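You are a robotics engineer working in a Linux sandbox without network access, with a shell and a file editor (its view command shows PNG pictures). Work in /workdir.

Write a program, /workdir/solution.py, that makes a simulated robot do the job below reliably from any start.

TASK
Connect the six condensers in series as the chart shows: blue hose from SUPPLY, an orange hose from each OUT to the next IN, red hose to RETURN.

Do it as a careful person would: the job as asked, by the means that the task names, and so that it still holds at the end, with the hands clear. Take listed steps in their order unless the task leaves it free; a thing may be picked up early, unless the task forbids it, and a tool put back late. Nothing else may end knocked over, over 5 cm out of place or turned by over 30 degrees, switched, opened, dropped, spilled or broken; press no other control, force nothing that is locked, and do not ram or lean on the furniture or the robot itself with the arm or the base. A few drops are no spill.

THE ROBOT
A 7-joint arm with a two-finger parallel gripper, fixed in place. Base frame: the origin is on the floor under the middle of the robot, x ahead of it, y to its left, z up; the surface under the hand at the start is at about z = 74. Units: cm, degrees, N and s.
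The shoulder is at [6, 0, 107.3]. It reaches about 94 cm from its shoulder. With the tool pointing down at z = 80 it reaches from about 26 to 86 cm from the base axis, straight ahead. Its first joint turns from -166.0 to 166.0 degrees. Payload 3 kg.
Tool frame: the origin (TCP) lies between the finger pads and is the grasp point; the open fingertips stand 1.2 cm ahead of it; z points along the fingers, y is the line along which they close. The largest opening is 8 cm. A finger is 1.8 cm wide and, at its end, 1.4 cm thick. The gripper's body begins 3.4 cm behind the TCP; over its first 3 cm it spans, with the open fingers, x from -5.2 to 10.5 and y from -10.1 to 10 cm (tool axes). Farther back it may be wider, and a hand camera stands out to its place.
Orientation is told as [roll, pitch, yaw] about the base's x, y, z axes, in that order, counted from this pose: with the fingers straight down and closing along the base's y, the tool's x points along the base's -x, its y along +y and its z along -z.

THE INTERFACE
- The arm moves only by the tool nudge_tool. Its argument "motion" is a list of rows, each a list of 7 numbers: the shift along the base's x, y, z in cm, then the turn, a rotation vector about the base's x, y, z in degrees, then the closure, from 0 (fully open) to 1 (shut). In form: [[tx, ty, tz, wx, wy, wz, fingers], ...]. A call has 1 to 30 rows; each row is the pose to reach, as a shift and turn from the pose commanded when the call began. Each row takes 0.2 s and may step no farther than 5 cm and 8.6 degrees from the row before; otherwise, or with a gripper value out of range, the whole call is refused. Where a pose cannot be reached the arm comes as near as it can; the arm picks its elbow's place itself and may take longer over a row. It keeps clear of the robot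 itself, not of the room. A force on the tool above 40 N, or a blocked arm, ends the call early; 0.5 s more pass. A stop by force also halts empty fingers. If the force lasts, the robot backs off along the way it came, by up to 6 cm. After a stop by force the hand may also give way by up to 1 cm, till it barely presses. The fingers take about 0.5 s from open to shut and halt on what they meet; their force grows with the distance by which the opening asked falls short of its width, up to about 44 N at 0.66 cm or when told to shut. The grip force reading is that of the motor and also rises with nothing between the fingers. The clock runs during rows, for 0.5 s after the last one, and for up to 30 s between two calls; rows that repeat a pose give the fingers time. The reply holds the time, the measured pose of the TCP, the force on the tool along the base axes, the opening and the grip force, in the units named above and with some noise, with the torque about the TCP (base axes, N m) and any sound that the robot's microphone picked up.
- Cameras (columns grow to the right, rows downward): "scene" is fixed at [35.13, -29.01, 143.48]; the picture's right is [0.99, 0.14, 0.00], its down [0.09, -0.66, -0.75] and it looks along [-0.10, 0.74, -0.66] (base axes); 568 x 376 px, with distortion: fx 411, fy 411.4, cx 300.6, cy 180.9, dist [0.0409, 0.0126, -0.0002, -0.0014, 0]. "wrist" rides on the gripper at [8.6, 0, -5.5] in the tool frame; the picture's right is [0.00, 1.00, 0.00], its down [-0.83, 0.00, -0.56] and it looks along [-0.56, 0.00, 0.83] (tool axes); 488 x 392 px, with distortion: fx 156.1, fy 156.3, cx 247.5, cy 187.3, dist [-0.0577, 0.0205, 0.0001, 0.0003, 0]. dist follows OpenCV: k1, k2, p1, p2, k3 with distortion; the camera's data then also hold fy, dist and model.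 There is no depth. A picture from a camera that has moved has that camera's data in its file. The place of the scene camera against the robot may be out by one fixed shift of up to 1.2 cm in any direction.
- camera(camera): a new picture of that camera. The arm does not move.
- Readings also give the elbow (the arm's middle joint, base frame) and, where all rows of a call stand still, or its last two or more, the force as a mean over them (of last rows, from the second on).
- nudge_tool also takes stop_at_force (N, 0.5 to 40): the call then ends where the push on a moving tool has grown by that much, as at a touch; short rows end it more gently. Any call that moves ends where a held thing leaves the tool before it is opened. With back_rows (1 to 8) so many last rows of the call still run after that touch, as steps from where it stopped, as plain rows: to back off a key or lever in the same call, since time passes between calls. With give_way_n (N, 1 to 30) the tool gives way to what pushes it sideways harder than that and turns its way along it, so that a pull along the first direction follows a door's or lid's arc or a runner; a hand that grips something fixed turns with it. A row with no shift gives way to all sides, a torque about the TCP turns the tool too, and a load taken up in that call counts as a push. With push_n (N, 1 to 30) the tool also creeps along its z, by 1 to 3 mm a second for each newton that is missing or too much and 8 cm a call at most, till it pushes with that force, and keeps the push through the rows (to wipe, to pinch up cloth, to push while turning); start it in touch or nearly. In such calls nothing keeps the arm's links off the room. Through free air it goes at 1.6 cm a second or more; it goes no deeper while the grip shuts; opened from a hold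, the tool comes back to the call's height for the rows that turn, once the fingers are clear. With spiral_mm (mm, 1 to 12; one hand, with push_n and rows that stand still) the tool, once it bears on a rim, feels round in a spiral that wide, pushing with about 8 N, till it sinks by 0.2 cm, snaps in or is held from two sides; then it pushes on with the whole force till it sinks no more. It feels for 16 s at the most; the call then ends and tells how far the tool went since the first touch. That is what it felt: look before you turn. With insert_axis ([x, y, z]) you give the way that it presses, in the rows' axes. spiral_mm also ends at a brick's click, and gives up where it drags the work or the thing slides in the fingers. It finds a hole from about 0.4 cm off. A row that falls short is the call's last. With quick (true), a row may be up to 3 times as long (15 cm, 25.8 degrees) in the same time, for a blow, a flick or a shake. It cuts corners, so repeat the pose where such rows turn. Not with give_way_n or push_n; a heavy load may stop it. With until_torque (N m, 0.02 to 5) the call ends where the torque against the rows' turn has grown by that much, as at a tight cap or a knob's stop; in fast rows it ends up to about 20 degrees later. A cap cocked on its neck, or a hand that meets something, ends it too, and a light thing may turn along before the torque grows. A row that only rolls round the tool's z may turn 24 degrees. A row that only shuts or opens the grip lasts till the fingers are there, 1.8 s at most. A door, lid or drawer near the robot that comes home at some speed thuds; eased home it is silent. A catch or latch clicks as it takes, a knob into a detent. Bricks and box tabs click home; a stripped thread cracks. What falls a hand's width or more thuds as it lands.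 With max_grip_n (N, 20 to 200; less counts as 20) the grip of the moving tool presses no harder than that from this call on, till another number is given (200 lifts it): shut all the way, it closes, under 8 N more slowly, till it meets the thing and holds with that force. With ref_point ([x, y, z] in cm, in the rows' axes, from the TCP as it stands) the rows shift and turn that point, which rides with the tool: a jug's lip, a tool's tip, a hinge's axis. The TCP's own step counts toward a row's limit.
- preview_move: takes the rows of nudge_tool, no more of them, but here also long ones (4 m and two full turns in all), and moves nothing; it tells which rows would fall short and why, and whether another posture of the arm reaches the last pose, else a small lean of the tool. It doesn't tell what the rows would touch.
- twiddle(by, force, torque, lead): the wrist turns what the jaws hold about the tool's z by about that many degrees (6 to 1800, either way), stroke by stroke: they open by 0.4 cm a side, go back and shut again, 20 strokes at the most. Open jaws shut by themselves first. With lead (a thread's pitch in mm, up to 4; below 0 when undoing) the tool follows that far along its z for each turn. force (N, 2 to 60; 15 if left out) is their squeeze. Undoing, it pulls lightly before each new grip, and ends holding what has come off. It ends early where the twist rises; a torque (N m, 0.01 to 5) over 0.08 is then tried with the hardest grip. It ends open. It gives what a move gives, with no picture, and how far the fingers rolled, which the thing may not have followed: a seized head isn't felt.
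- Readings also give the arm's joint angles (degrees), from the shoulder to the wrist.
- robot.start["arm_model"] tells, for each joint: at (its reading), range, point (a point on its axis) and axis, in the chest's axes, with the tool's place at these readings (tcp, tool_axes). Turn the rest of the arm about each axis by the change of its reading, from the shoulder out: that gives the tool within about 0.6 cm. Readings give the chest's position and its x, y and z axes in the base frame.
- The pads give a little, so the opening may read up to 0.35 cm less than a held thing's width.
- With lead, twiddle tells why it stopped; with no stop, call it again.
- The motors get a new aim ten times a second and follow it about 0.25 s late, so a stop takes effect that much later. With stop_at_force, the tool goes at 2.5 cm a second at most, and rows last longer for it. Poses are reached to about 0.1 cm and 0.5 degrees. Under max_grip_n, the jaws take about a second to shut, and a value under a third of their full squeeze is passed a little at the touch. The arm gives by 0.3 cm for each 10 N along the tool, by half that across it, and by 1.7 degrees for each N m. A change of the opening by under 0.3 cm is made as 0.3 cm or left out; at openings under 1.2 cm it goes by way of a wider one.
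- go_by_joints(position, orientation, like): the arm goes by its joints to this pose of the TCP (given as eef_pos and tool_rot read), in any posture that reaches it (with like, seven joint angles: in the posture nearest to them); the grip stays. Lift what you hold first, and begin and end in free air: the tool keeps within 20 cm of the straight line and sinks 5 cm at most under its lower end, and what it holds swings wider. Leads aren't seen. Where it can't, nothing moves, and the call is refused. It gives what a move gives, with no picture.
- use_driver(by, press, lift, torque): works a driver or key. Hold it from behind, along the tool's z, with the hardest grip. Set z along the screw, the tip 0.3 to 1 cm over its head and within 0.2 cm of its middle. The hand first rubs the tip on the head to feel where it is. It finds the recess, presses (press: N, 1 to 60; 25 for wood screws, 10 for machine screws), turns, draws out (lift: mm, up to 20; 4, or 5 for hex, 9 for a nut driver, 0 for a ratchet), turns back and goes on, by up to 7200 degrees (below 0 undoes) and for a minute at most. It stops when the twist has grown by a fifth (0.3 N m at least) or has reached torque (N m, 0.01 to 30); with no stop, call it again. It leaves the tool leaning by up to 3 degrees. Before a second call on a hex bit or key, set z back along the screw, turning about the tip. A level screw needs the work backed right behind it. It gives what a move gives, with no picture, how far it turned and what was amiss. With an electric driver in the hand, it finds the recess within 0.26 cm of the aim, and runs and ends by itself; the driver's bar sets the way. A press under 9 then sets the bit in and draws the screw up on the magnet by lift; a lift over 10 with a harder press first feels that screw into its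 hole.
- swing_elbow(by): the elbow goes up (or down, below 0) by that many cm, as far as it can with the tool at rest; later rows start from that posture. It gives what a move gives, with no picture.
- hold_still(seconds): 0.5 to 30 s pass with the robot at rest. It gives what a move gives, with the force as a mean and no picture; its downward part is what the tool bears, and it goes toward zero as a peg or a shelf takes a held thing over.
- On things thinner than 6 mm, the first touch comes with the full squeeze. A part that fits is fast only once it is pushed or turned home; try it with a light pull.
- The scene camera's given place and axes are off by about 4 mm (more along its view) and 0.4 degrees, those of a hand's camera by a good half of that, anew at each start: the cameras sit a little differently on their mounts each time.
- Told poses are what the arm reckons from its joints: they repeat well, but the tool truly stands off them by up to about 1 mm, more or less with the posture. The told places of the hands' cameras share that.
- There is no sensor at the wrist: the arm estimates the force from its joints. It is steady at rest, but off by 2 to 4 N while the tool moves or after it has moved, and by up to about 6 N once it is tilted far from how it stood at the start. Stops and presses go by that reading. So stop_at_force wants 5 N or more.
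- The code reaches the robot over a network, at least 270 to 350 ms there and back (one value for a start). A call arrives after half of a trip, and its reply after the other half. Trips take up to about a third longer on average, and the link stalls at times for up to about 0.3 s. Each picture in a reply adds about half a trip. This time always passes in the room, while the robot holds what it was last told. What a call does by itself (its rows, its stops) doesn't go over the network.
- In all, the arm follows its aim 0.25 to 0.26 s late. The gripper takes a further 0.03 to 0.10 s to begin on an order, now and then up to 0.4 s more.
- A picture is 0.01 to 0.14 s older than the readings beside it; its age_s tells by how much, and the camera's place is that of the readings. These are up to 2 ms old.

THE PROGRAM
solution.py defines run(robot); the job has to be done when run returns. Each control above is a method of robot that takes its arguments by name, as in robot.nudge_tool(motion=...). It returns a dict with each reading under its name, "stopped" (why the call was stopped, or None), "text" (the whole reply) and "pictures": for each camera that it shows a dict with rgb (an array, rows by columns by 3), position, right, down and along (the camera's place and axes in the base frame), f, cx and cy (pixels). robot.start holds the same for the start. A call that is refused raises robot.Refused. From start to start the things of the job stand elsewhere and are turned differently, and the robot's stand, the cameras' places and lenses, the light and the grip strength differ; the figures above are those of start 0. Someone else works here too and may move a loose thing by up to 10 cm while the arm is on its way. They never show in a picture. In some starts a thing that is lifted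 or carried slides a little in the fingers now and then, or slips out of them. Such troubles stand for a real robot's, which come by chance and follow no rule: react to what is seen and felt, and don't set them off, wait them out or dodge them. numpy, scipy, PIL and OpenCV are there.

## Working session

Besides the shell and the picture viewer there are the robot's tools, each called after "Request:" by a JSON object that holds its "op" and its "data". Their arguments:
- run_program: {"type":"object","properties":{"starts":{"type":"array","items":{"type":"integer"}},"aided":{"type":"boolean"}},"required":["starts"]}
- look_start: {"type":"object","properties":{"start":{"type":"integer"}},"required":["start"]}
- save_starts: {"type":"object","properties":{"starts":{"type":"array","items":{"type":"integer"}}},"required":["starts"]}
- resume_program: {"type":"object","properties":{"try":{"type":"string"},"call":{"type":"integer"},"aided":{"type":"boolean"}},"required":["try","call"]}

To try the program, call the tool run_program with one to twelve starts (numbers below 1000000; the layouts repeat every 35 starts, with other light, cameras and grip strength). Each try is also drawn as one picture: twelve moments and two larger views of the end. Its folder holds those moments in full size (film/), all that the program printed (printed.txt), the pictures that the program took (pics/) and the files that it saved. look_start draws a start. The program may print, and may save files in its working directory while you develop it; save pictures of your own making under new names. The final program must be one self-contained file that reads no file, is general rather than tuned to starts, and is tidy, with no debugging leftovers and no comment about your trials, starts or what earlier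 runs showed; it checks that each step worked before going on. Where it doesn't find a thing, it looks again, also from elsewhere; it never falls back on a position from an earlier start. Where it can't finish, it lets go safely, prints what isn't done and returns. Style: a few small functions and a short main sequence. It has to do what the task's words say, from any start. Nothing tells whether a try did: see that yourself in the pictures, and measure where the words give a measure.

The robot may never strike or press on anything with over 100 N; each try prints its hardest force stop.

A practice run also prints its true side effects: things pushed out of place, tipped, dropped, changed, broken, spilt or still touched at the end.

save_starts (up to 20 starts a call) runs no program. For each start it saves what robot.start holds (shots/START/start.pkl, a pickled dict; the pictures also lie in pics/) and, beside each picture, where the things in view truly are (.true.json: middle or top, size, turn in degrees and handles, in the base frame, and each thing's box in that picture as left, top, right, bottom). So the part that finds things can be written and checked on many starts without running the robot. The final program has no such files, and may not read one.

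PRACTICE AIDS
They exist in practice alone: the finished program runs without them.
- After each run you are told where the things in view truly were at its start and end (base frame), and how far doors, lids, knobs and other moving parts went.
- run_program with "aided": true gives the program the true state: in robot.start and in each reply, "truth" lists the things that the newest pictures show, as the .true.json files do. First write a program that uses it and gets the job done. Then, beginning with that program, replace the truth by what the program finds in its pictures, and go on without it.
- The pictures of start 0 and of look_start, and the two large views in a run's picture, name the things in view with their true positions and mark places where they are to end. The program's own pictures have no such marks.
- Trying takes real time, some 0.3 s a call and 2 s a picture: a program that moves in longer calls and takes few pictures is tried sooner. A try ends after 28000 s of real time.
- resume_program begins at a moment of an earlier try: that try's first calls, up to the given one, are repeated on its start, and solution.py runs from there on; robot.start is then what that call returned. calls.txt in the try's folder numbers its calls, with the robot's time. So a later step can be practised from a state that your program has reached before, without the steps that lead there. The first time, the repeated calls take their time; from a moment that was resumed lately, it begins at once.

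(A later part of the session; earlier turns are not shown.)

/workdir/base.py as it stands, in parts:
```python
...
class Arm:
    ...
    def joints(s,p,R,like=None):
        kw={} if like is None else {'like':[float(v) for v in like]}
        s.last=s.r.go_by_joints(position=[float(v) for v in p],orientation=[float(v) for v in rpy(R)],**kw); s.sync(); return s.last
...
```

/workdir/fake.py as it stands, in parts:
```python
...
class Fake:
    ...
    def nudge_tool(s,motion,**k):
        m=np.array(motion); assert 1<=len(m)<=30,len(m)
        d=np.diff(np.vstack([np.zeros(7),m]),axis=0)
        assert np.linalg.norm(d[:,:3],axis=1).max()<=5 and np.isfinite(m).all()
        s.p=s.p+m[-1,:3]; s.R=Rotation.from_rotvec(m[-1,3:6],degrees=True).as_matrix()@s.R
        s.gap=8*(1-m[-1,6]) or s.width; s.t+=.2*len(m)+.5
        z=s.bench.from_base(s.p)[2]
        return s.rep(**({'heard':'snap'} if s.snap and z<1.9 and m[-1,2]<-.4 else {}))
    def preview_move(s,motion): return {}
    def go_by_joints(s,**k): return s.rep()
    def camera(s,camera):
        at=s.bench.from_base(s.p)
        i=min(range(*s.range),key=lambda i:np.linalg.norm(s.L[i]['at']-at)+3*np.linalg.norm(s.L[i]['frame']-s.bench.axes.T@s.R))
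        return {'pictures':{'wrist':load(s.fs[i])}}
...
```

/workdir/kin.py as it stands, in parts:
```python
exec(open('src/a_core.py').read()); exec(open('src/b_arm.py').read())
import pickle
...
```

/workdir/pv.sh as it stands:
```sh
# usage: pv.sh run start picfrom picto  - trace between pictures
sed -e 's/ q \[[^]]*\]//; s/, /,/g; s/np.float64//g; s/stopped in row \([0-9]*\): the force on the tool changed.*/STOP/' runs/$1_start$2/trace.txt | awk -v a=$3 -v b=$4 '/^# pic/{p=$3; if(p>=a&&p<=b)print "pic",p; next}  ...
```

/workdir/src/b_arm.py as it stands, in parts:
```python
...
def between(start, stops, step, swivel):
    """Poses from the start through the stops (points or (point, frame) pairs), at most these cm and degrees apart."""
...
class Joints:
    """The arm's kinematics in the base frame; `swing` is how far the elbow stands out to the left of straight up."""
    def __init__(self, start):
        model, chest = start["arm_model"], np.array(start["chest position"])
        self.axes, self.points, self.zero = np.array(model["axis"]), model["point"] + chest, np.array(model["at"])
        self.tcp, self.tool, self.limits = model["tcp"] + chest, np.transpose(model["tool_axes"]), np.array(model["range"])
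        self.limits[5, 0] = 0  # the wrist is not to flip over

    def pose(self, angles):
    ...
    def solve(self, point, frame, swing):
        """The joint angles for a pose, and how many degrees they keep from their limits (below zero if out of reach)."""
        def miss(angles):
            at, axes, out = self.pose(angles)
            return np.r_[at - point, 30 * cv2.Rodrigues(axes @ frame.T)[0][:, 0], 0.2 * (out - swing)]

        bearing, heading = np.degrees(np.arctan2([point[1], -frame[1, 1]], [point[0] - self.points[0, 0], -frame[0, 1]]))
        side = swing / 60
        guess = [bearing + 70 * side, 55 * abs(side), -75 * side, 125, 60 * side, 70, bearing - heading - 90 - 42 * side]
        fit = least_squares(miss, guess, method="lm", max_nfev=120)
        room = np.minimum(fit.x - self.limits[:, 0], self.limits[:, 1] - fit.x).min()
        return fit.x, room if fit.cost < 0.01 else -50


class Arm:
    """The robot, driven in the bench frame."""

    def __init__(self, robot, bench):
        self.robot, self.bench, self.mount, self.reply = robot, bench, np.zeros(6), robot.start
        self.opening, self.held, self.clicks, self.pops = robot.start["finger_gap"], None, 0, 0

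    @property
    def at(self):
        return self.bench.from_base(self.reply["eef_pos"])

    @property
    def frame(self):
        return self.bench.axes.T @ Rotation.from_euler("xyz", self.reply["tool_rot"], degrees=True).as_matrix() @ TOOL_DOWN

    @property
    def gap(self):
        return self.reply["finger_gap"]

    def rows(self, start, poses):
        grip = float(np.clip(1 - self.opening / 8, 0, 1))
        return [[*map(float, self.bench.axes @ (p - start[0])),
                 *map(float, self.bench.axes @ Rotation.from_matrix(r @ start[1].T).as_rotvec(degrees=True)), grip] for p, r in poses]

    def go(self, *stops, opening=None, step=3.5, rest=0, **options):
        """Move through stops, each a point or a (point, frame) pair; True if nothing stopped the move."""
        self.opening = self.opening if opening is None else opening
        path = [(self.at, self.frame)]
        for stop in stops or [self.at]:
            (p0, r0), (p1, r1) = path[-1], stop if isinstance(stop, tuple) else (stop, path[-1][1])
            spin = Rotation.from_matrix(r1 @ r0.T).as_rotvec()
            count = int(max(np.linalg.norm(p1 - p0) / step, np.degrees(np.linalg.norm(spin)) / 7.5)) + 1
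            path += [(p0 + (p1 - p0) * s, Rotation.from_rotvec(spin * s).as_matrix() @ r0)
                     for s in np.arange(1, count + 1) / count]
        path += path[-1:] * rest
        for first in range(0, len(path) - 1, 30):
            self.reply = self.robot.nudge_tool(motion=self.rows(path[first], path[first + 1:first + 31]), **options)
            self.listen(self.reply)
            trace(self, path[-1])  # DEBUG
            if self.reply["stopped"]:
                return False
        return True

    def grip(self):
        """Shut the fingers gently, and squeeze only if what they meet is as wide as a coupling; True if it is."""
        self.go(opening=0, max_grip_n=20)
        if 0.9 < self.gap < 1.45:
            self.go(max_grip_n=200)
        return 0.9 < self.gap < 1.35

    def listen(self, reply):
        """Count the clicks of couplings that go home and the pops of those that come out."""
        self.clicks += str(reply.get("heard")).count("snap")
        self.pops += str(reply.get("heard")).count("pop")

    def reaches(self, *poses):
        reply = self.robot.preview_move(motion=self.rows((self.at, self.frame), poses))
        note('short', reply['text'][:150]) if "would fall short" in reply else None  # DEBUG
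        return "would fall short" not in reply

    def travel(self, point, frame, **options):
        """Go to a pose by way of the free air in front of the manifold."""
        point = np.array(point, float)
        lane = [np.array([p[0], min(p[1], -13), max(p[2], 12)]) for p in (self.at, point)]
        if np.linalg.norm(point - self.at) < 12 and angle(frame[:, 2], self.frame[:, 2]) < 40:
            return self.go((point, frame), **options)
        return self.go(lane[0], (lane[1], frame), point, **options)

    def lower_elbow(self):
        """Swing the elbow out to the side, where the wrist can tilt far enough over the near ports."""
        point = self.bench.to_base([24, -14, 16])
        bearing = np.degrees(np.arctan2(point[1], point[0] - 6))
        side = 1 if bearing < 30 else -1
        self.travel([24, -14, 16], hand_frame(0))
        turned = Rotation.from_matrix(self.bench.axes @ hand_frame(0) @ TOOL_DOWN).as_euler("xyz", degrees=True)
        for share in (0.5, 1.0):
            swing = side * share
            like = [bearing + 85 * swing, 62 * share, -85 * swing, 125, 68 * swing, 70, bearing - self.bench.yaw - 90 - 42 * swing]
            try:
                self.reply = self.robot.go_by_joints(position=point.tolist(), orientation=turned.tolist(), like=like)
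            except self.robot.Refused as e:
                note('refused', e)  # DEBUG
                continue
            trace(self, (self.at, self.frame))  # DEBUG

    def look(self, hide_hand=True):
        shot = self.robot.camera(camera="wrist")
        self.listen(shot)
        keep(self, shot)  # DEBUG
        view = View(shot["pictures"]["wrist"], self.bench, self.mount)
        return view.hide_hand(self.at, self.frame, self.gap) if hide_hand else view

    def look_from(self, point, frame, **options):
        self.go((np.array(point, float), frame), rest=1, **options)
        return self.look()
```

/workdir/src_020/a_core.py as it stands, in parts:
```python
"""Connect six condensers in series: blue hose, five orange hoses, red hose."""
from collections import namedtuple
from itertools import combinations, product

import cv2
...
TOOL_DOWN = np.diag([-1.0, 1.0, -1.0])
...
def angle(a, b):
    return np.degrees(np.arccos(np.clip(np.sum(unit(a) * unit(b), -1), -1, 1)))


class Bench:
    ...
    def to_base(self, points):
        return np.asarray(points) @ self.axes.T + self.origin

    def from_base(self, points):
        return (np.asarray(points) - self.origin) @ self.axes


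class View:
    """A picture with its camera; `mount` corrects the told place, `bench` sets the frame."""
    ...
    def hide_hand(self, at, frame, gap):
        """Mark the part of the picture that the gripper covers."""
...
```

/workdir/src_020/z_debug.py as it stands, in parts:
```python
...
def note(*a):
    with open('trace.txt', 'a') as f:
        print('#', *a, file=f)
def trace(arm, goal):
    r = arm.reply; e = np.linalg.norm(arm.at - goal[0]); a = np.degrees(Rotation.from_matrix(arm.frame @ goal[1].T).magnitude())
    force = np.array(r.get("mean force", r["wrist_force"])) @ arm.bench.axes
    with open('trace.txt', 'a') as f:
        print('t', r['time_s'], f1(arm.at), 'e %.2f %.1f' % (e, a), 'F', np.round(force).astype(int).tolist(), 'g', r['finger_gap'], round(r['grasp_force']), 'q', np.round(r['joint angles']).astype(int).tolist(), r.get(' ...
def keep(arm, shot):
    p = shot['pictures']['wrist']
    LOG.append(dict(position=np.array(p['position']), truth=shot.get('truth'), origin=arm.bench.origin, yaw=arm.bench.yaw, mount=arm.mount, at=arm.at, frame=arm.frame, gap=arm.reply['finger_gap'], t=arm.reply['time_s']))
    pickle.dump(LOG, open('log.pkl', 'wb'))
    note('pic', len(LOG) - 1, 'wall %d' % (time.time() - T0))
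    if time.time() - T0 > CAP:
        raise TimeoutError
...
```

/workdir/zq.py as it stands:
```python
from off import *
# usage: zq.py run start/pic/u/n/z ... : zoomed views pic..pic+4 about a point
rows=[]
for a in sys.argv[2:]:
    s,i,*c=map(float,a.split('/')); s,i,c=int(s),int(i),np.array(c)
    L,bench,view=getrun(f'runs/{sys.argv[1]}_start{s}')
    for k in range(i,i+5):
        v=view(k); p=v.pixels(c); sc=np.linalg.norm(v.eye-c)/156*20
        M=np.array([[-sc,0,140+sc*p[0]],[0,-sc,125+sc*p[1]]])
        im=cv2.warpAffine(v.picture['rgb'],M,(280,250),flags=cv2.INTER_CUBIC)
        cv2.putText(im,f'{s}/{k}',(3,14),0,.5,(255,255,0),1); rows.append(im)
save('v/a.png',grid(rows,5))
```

```bash
cd /workdir && python - <<'E'
s=open('src/b_arm.py').read()
i=s.index('class Arm:')
new='''class Arm:
    """The robot, driven in the bench frame."""

    def __init__(self, robot, bench):
        self.robot, self.bench, self.mount, self.reply = robot, bench, np.zeros(6), robot.start
        self.opening, self.held, self.aim, self.clicks, self.pops = robot.start["finger_gap"], None, None, 0, 0
        # With the elbow well out to one side, the wrist can tilt far enough over all the ports.
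        x, y, _ = bench.to_base([24, -14, 0])
        self.joints, self.swing = Joints(robot.start), 63 if y < 0.52 * x else -63

    @property
    def at(self):
        return self.bench.from_base(self.reply["eef_pos"])

    @property
    def frame(self):
        return self.bench.axes.T @ Rotation.from_euler("xyz", self.reply["tool_rot"], degrees=True).as_matrix() @ TOOL_DOWN

    @property
    def gap(self):
        return self.reply["finger_gap"]

    def rows(self, start, poses):
        grip = float(np.clip(1 - self.opening / 8, 0, 1))
        return [[*map(float, self.bench.axes @ (p - start[0])),
                 *map(float, self.bench.axes @ Rotation.from_matrix(r @ start[1].T).as_rotvec(degrees=True)), grip] for p, r in poses]

    def go(self, *stops, opening=None, step=3.5, rest=0, **options):
        """Move through stops, each a point or a (point, frame) pair; True if the hand got there."""
        self.opening = self.opening if opening is None else opening
        path, self.aim = [self.aim or (self.at, self.frame)], None
        path += between(path[0], stops or [self.at], step, 7.5)
        path += path[-1:] * rest
        for first in range(0, len(path) - 1, 30):
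            poses = path[first + 1:first + 31]
            self.reply = self.robot.nudge_tool(motion=self.rows(path[first], poses), **options)
            self.listen(self.reply)
            trace(self, poses[-1])  # DEBUG
            if self.reply["stopped"] or np.linalg.norm(self.at - poses[-1][0]) > 1.5 or angle(self.frame.T, poses[-1][1].T).max() > 6:
                return False
        return True

    def press(self, point, frame):
        """Aim slowly at a pose that something may be in the way of; False if the push became too hard."""
        free = self.go((point, frame), step=0.13, rest=2)
        self.aim = (point, frame) if free else None
        return free

    def grip(self):
        """Shut the fingers gently, and squeeze only if what they meet is as wide as a coupling; True if it is."""
        self.go(opening=0, max_grip_n=20)
        if 0.9 < self.gap < 1.45:
            self.go(max_grip_n=200)
        return 0.9 < self.gap < 1.35

    def listen(self, reply):
        """Count the clicks of couplings that go home and the pops of those that come out."""
        self.clicks += str(reply.get("heard")).count("snap")
        self.pops += str(reply.get("heard")).count("pop")

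    def reaches(self, *poses):
        reply = self.robot.preview_move(motion=self.rows((self.at, self.frame), poses))
        note('short', reply['text'][:190]) if "would fall short" in reply else None  # DEBUG
        return "would fall short" not in reply or "another posture of the arm reaches" in reply["text"]

    def set_elbow(self, point, frame, swing):
        """Go to a pose nearby by the joints, with the elbow swung out this far."""
        place, axes = self.bench.to_base(point), self.bench.axes @ frame
        turned = Rotation.from_matrix(axes @ TOOL_DOWN).as_euler("xyz", degrees=True)
        with suppress(self.robot.Refused):
            self.reply = self.robot.go_by_joints(position=place.tolist(), orientation=turned.tolist(),
                                                 like=self.joints.solve(place, axes, swing).tolist())
            self.listen(self.reply)
        note('EV J%d>%d' % (swing, self.joints.pose(self.reply["joint angles"])[2]))  # DEBUG
        trace(self, (point, frame))  # DEBUG

    def cross(self, *stops, **options):
        """Move through free air in legs, and put the elbow back whenever it has strayed; False if something was in the way."""
        for pose in between((self.at, self.frame), stops, 22, 60):
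            arrived = self.go(pose, **options)
            if self.reply["stopped"]:
                return False
            off = self.joints.pose(self.reply["joint angles"])[2] - self.swing
            if not arrived or abs(off) > 22:
                for rest in np.linspace(off, 0, int(abs(off) / 35) + 2)[1:]:
                    self.set_elbow(*pose, self.swing + rest)
        return True

    def travel(self, point, frame, **options):
        """Go to a pose by way of the free air in front of the manifold; True if the hand got there."""
        point = np.array(point, float)
        lane = [np.array([p[0], min(p[1], -13), max(p[2], 12)]) for p in (self.at, point)]
        if np.linalg.norm(point - self.at) > 12 or angle(frame[:, 2], self.frame[:, 2]) > 40:
            self.cross(lane[0], (lane[1], frame), **options)
        return self.go((point, frame), **options)

    def look(self, hide_hand=True):
        shot = self.robot.camera(camera="wrist")
        self.listen(shot)
        keep(self, shot)  # DEBUG
        view = View(shot["pictures"]["wrist"], self.bench, self.mount)
        return view.hide_hand(self.at, self.frame, self.gap) if hide_hand else view

    def look_from(self, point, frame):
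        self.cross((np.array(point, float), frame), rest=1)
        return self.look()
'''
s=s[:i]+new
s=s.replace('''        """The joint angles for a pose, and how many degrees they keep from their limits (below zero if out of reach)."""''','''        """The joint angles for a pose."""''')
s=s.replace('''        fit = least_squares(miss, guess, method="lm", max_nfev=120)
        room = np.minimum(fit.x - self.limits[:, 0], self.limits[:, 1] - fit.x).min()
        return fit.x, room if fit.cost < 0.01 else -50
''','''        return np.clip(least_squares(miss, guess, method="lm", max_nfev=120).x, *self.limits)
''')
s=s.replace('''np.transpose(model["tool_axes"]), np.array(model["range"])
        self.limits[5, 0] = 0  # the wrist is not to flip over
''','''np.transpose(model["tool_axes"]), np.transpose(model["range"])
''')
open('src/b_arm.py','w').write(s)
s=open('src/a_core.py').read()
s=s.replace('from collections import namedtuple\n','from collections import namedtuple\nfrom contextlib import suppress\n')
open('src/a_core.py','w').write(s)
E
grep -h '^# short' runs/020_start10/trace.txt | head -2; sed -n '/go_by_joints/{x;p;x;p};h' runs/020_start0/calls.txt | head; python zq.py 020 18/21/2/-4/-1 10/29/2/-4/-1 >/dev/null; python sv.py 020 9/24 20/48 20/54 20/60 20/72 20/84
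```

```text
# short would fall short: row 1, 2 (row 1: the arm is stretched; short by 5.6 cm and 6.0 degrees; another posture of the arm reaches the last pose)
# short would fall short: row 1, 2 (row 1: the arm is stretched; short by 5.3 cm and 6.0 degrees; another posture of the arm reaches the last pose)
3 17.3 s nudge_tool
4 19.0 s go_by_joints
4 19.0 s go_by_joints
5 23.4 s go_by_joints
```

View /workdir/v/a.png

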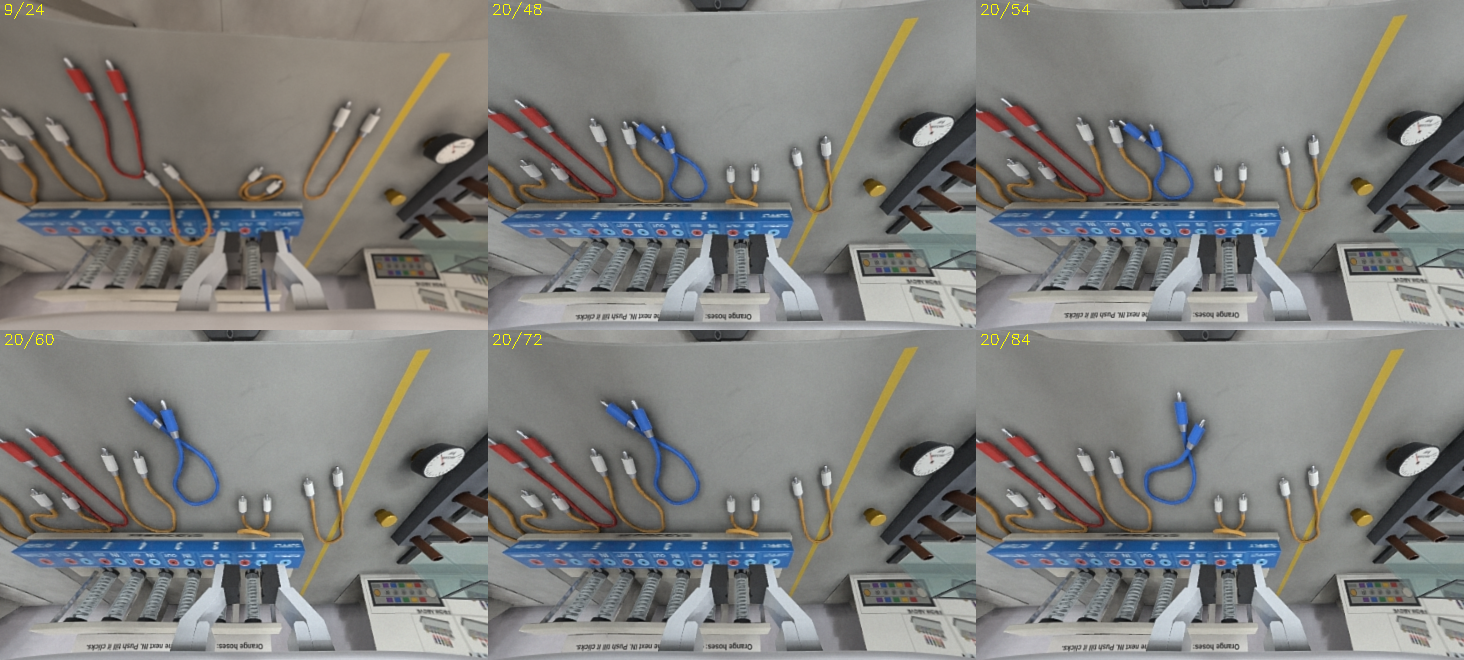

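```bash
cd /workdir && SKIP='^# found\|^# pair\|^pic' W=135 sh pv.sh 020 20 52 82 | awk '/choices/{c=14} c-->0' | head -90; SKIP='^# found\|^# pair\|^pic' W=235 sh pv.sh 020 9 28 40 | grep -A3 'choices'
```

```text
# choices [(14.44,False,[20.0,-18.0,-4.0])]
# free place [0.87,5.91,-0.43,-5.76,0.0]
# drag 1.65 [19.93,-18.24,-4.09] 0.75 [19.23,-24.24,-3.5]
t 392.1 [19.62,-18.47,4.48] e 0.04 0.2 F [-1,0,-1] g 2.41 0  
t 393.9 [19.54,-18.38,-1.55] e 0.06 0.2 F [0,1,1] g 2.41 0  
t 395.4 [19.51,-18.44,-2.58] e 0.33 0.2 F [-1,-1,8] g 2.38 0  
t 396.9 [19.49,-18.44,-2.6] e 1.41 0.2 F [-1,0,2] g 2.38 0  STOP
# touch -0.9
t 398.1 [19.55,-18.41,-2.5] e 0.07 0.0 F [0,1,0] g 2.41 0  
t 400.0 [19.52,-18.39,-2.4] e 0.11 0.1 F [1,1,1] g 0.0 5  
t 401.7 [19.53,-18.42,-2.48] e 0.09 0.0 F [0,1,0] g 2.21 0  
t 403.9 [19.63,-18.48,5.45] e 0.14 0.0 F [-1,-1,0] g 2.21 0  
t 406.9 [-5.04,-14.0,13.02] e 0.05 0.2 F [1,-1,-1] g 1.29 0  
t 408.1 [-4.97,-13.95,13.02] e 0.06 0.2 F [0,-1,0] g 1.29 0  
# choices [(15.43,False,[20.0,-18.0,-4.0])]
# free place [0.92,3.7,-0.48,-5.75,0.0]
# drag 1.72 [19.98,-18.25,-4.07] 0.74 [19.23,-24.24,-3.19]
t 449.7 [19.68,-18.45,4.83] e 0.03 0.5 F [2,-1,1] g 2.41 0  
t 451.7 [19.73,-18.46,-1.18] e 0.08 0.2 F [1,-1,1] g 2.41 0  
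t 453.1 [19.6,-18.42,-2.56] e 0.10 0.1 F [2,1,2] g 2.41 0  
t 455.1 [19.63,-18.39,-2.84] e 0.86 0.1 F [2,0,3] g 2.41 0  STOP
# touch -0.35
t 456.3 [19.63,-18.48,-2.71] e 0.10 0.0 F [2,0,2] g 2.41 0  
t 458.4 [19.63,-18.48,-2.72] e 0.01 0.1 F [2,0,2] g 1.16 20  
t 461.4 [19.29,-24.25,-1.93] e 0.09 0.4 F [0,1,1] g 1.16 20  
t 463.1 [19.13,-24.17,-2.74] e 0.13 0.0 F [1,-1,1] g 1.16 20  STOP
t 464.7 [19.13,-24.17,-2.74] e 0.00 0.0 F [1,-1,1] g 2.24 0  
t 466.9 [19.22,-24.21,5.27] e 0.11 0.1 F [1,1,-1] g 2.24 0  
# choices [(12.92,False,[17.0,-23.0,-4.0])]
# free place [0.63,3.71,0.27,0.06,0.0]
# drag 1.38 [19.23,-24.06,-4.09] 0.75 [19.47,-23.99,-3.2]
t 515.0 [19.24,-24.04,4.73] e 0.08 0.3 F [3,-1,3] g 2.61 0  
t 516.9 [19.1,-23.97,-1.19] e 0.07 0.5 F [1,0,1] g 2.61 0  
t 518.3 [19.15,-24.09,-2.56] e 0.08 0.1 F [2,-1,3] g 2.61 0  
t 521.5 [19.27,-24.06,-3.37] e 0.34 0.0 F [1,0,2] g 2.61 0  STOP
# touch 0.17
t 522.8 [19.21,-24.09,-3.28] e 0.06 0.1 F [2,0,1] g 2.61 0  
t 524.4 [19.21,-24.09,-3.29] e 0.01 0.0 F [2,0,1] g 1.19 20  
t 527.2 [19.45,-23.99,-2.53] e 0.03 0.5 F [1,0,1] g 1.19 20  
t 528.4 [19.51,-23.99,-3.28] e 0.05 0.0 F [2,1,2] g 1.19 20  
t 530.0 [19.5,-23.99,-3.28] e 0.01 0.1 F [2,1,2] g 2.18 0  
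t 532.2 [19.51,-24.01,4.67] e 0.05 0.1 F [1,0,1] g 2.18 0  
# choices [(14.1,False,[17.0,-23.0,-4.0])]
# free place [1.1,-0.5,1.42,-0.07,0.0]
# drag 1.45 [19.58,-23.93,-4.09] 0.76 [20.98,-23.99,-3.2]
t 580.3 [19.53,-23.86,4.72] e 0.10 0.4 F [1,1,2] g 2.57 0  
t 582.1 [19.48,-23.94,-1.2] e 0.04 0.3 F [2,-2,2] g 2.57 0  
t 583.5 [19.59,-23.86,-2.58] e 0.08 0.0 F [0,-1,1] g 2.57 0  
t 586.5 [19.5,-23.89,-3.37] e 0.34 0.1 F [1,1,3] g 2.57 0  STOP
# touch 0.17
t 587.7 [19.52,-23.92,-3.28] e 0.03 0.1 F [1,2,1] g 2.57 0  
t 589.3 [19.52,-23.92,-3.29] e 0.01 0.0 F [1,2,1] g 1.19 20  
t 592.2 [20.96,-23.98,-2.51] e 0.04 0.2 F [-1,0,1] g 1.19 20  
t 593.4 [21.02,-23.99,-3.25] e 0.04 0.1 F [3,-1,3] g 1.19 20  
t 594.8 [21.03,-24.0,-3.26] e 0.01 0.0 F [3,-1,3] g 2.18 0  
t 597.0 [21.03,-24.0,4.69] e 0.05 0.1 F [1,1,-2] g 2.18 0  
# choices [(13.04,False,[18.0,-23.0,-4.0])]
# free place [0.63,-1.24,-0.15,-0.03,0.0]
# drag 1.35 [21.15,-23.97,-4.1] 0.76 [20.97,-23.99,-3.21]
t 642.9 [21.11,-23.99,4.79] e 0.03 0.4 F [0,0,2] g 2.57 0  
t 644.6 [21.0,-23.88,-1.23] e 0.06 0.4 F [1,-1,1] g 2.57 0  
t 646.1 [21.02,-23.96,-2.55] e 0.09 0.1 F [2,0,2] g 2.57 0  
t 649.1 [21.15,-23.93,-3.36] e 0.35 0.1 F [1,0,2] g 2.57 0  STOP
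# touch 0.16
t 650.4 [21.16,-23.94,-3.25] e 0.02 0.1 F [2,1,0] g 2.57 0  
t 652.0 [21.16,-23.94,-3.26] e 0.01 0.0 F [2,1,0] g 1.19 20  
t 655.0 [21.02,-23.99,-2.52] e 0.05 0.3 F [-1,2,2] g 1.19 20  
t 656.2 [20.97,-23.99,-3.15] e 0.06 0.0 F [0,-1,2] g 1.19 20  
t 657.9 [20.96,-24.0,-3.2] e 0.05 0.0 F [1,-1,2] g 2.18 0  
t 660.0 [20.92,-24.02,4.77] e 0.05 0.1 F [2,0,0] g 2.18 0  
# choices [(13.92,False,[18.0,-23.0,-4.0])]
# free place [1.2,-46.09,-9.08,-0.1,0.0]
# drag 1.49 [21.08,-23.9,-4.09] 0.75 [11.99,-23.98,-3.2]
t 703.9 [21.02,-23.87,4.82] e 0.05 0.2 F [1,-1,0] g 2.54 0  
t 705.9 [21.03,-23.92,-1.16] e 0.07 0.2 F [1,0,2] g 2.54 0  
t 707.4 [21.02,-23.91,-2.68] e 0.09 0.0 F [-2,0,2] g 2.54 0  
t 710.5 [21.02,-23.84,-3.37] e 0.34 0.1 F [1,-1,2] g 2.54 1  STOP
# touch 0.17
t 711.8 [21.02,-23.85,-3.28] e 0.02 0.1 F [1,0,2] g 2.54 0  
t 713.4 [21.02,-23.85,-3.29] e 0.01 0.0 F [1,0,2] g 1.19 19  
t 717.3 [12.01,-23.98,-2.53] e 0.03 0.2 F [1,1,0] g 1.19 19  
t 718.8 [12.01,-23.97,-3.27] e 0.03 0.1 F [1,0,3] g 1.19 20  STOP
t 720.4 [12.0,-23.97,-3.27] e 0.01 0.0 F [1,0,3] g 2.18 0  
t 722.7 [12.05,-23.99,4.72] e 0.05 0.2 F [2,0,0] g 2.18 0  
# choices [(14.0,False,[48.0,-17.0,-4.0]),(12.3,True,[48.0,-17.0,-4.0]),(12.75,True,[44.0,-15.0,-4.0]),(13.33,False,[39.0,-19.0,-4.0]),(11.63,True,[39.0,-19.0,-4.0]),(12.03,True,[35.0,-18.0,-4.0]),(12.8,False,[-6.0,-20.0,-4.0]),(7.84,F
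# free place [0.87,-23.11,-3.8,-8.68,0.0]
# drag 0.32 [20.3,-11.32,-4.09] 0.68 [16.49,-19.95,-3.49]
t 277.5 [20.13,-11.2,4.65] e 0.21 0.5 F [0,0,2] g 2.57 0  
--
# choices [(12.23,False,[20.0,-18.0,-4.0]),(11.05,True,[20.0,-18.0,-4.0]),(13.88,False,[48.0,-17.0,-4.0]),(12.18,True,[48.0,-17.0,-4.0]),(12.6,True,[44.0,-15.0,-4.0]),(13.55,False,[39.0,-19.0,-4.0]),(11.85,True,[39.0,-19.0,-4.0]),(12.2
# free place [0.55,38.07,0.43,-8.8,0.0]
# drag 3.27 [5.78,-6.69,-1.98] 0.0 [4.68,-13.51,-1.84]
t 337.9 [5.6,-6.42,6.14] e 0.15 0.3 F [1,0,1] g 2.38 0  
--
# choices [(12.14,False,[20.0,-18.0,-4.0]),(10.98,True,[20.0,-18.0,-4.0]),(13.83,False,[48.0,-17.0,-4.0]),(12.13,True,[48.0,-17.0,-4.0]),(12.56,True,[44.0,-15.0,-4.0]),(13.34,False,[39.0,-19.0,-4.0]),(11.6,True,[39.0,-19.0,-4.0]),(12.0
# free place [0.47,37.03,0.04,-7.51,0.0]
# drag 2.67 [5.48,-6.05,-2.32] 0.0 [3.07,-15.09,-1.62]
t 398.5 [5.24,-6.42,6.34] e 0.14 0.2 F [1,3,-2] g 2.61 0  
```

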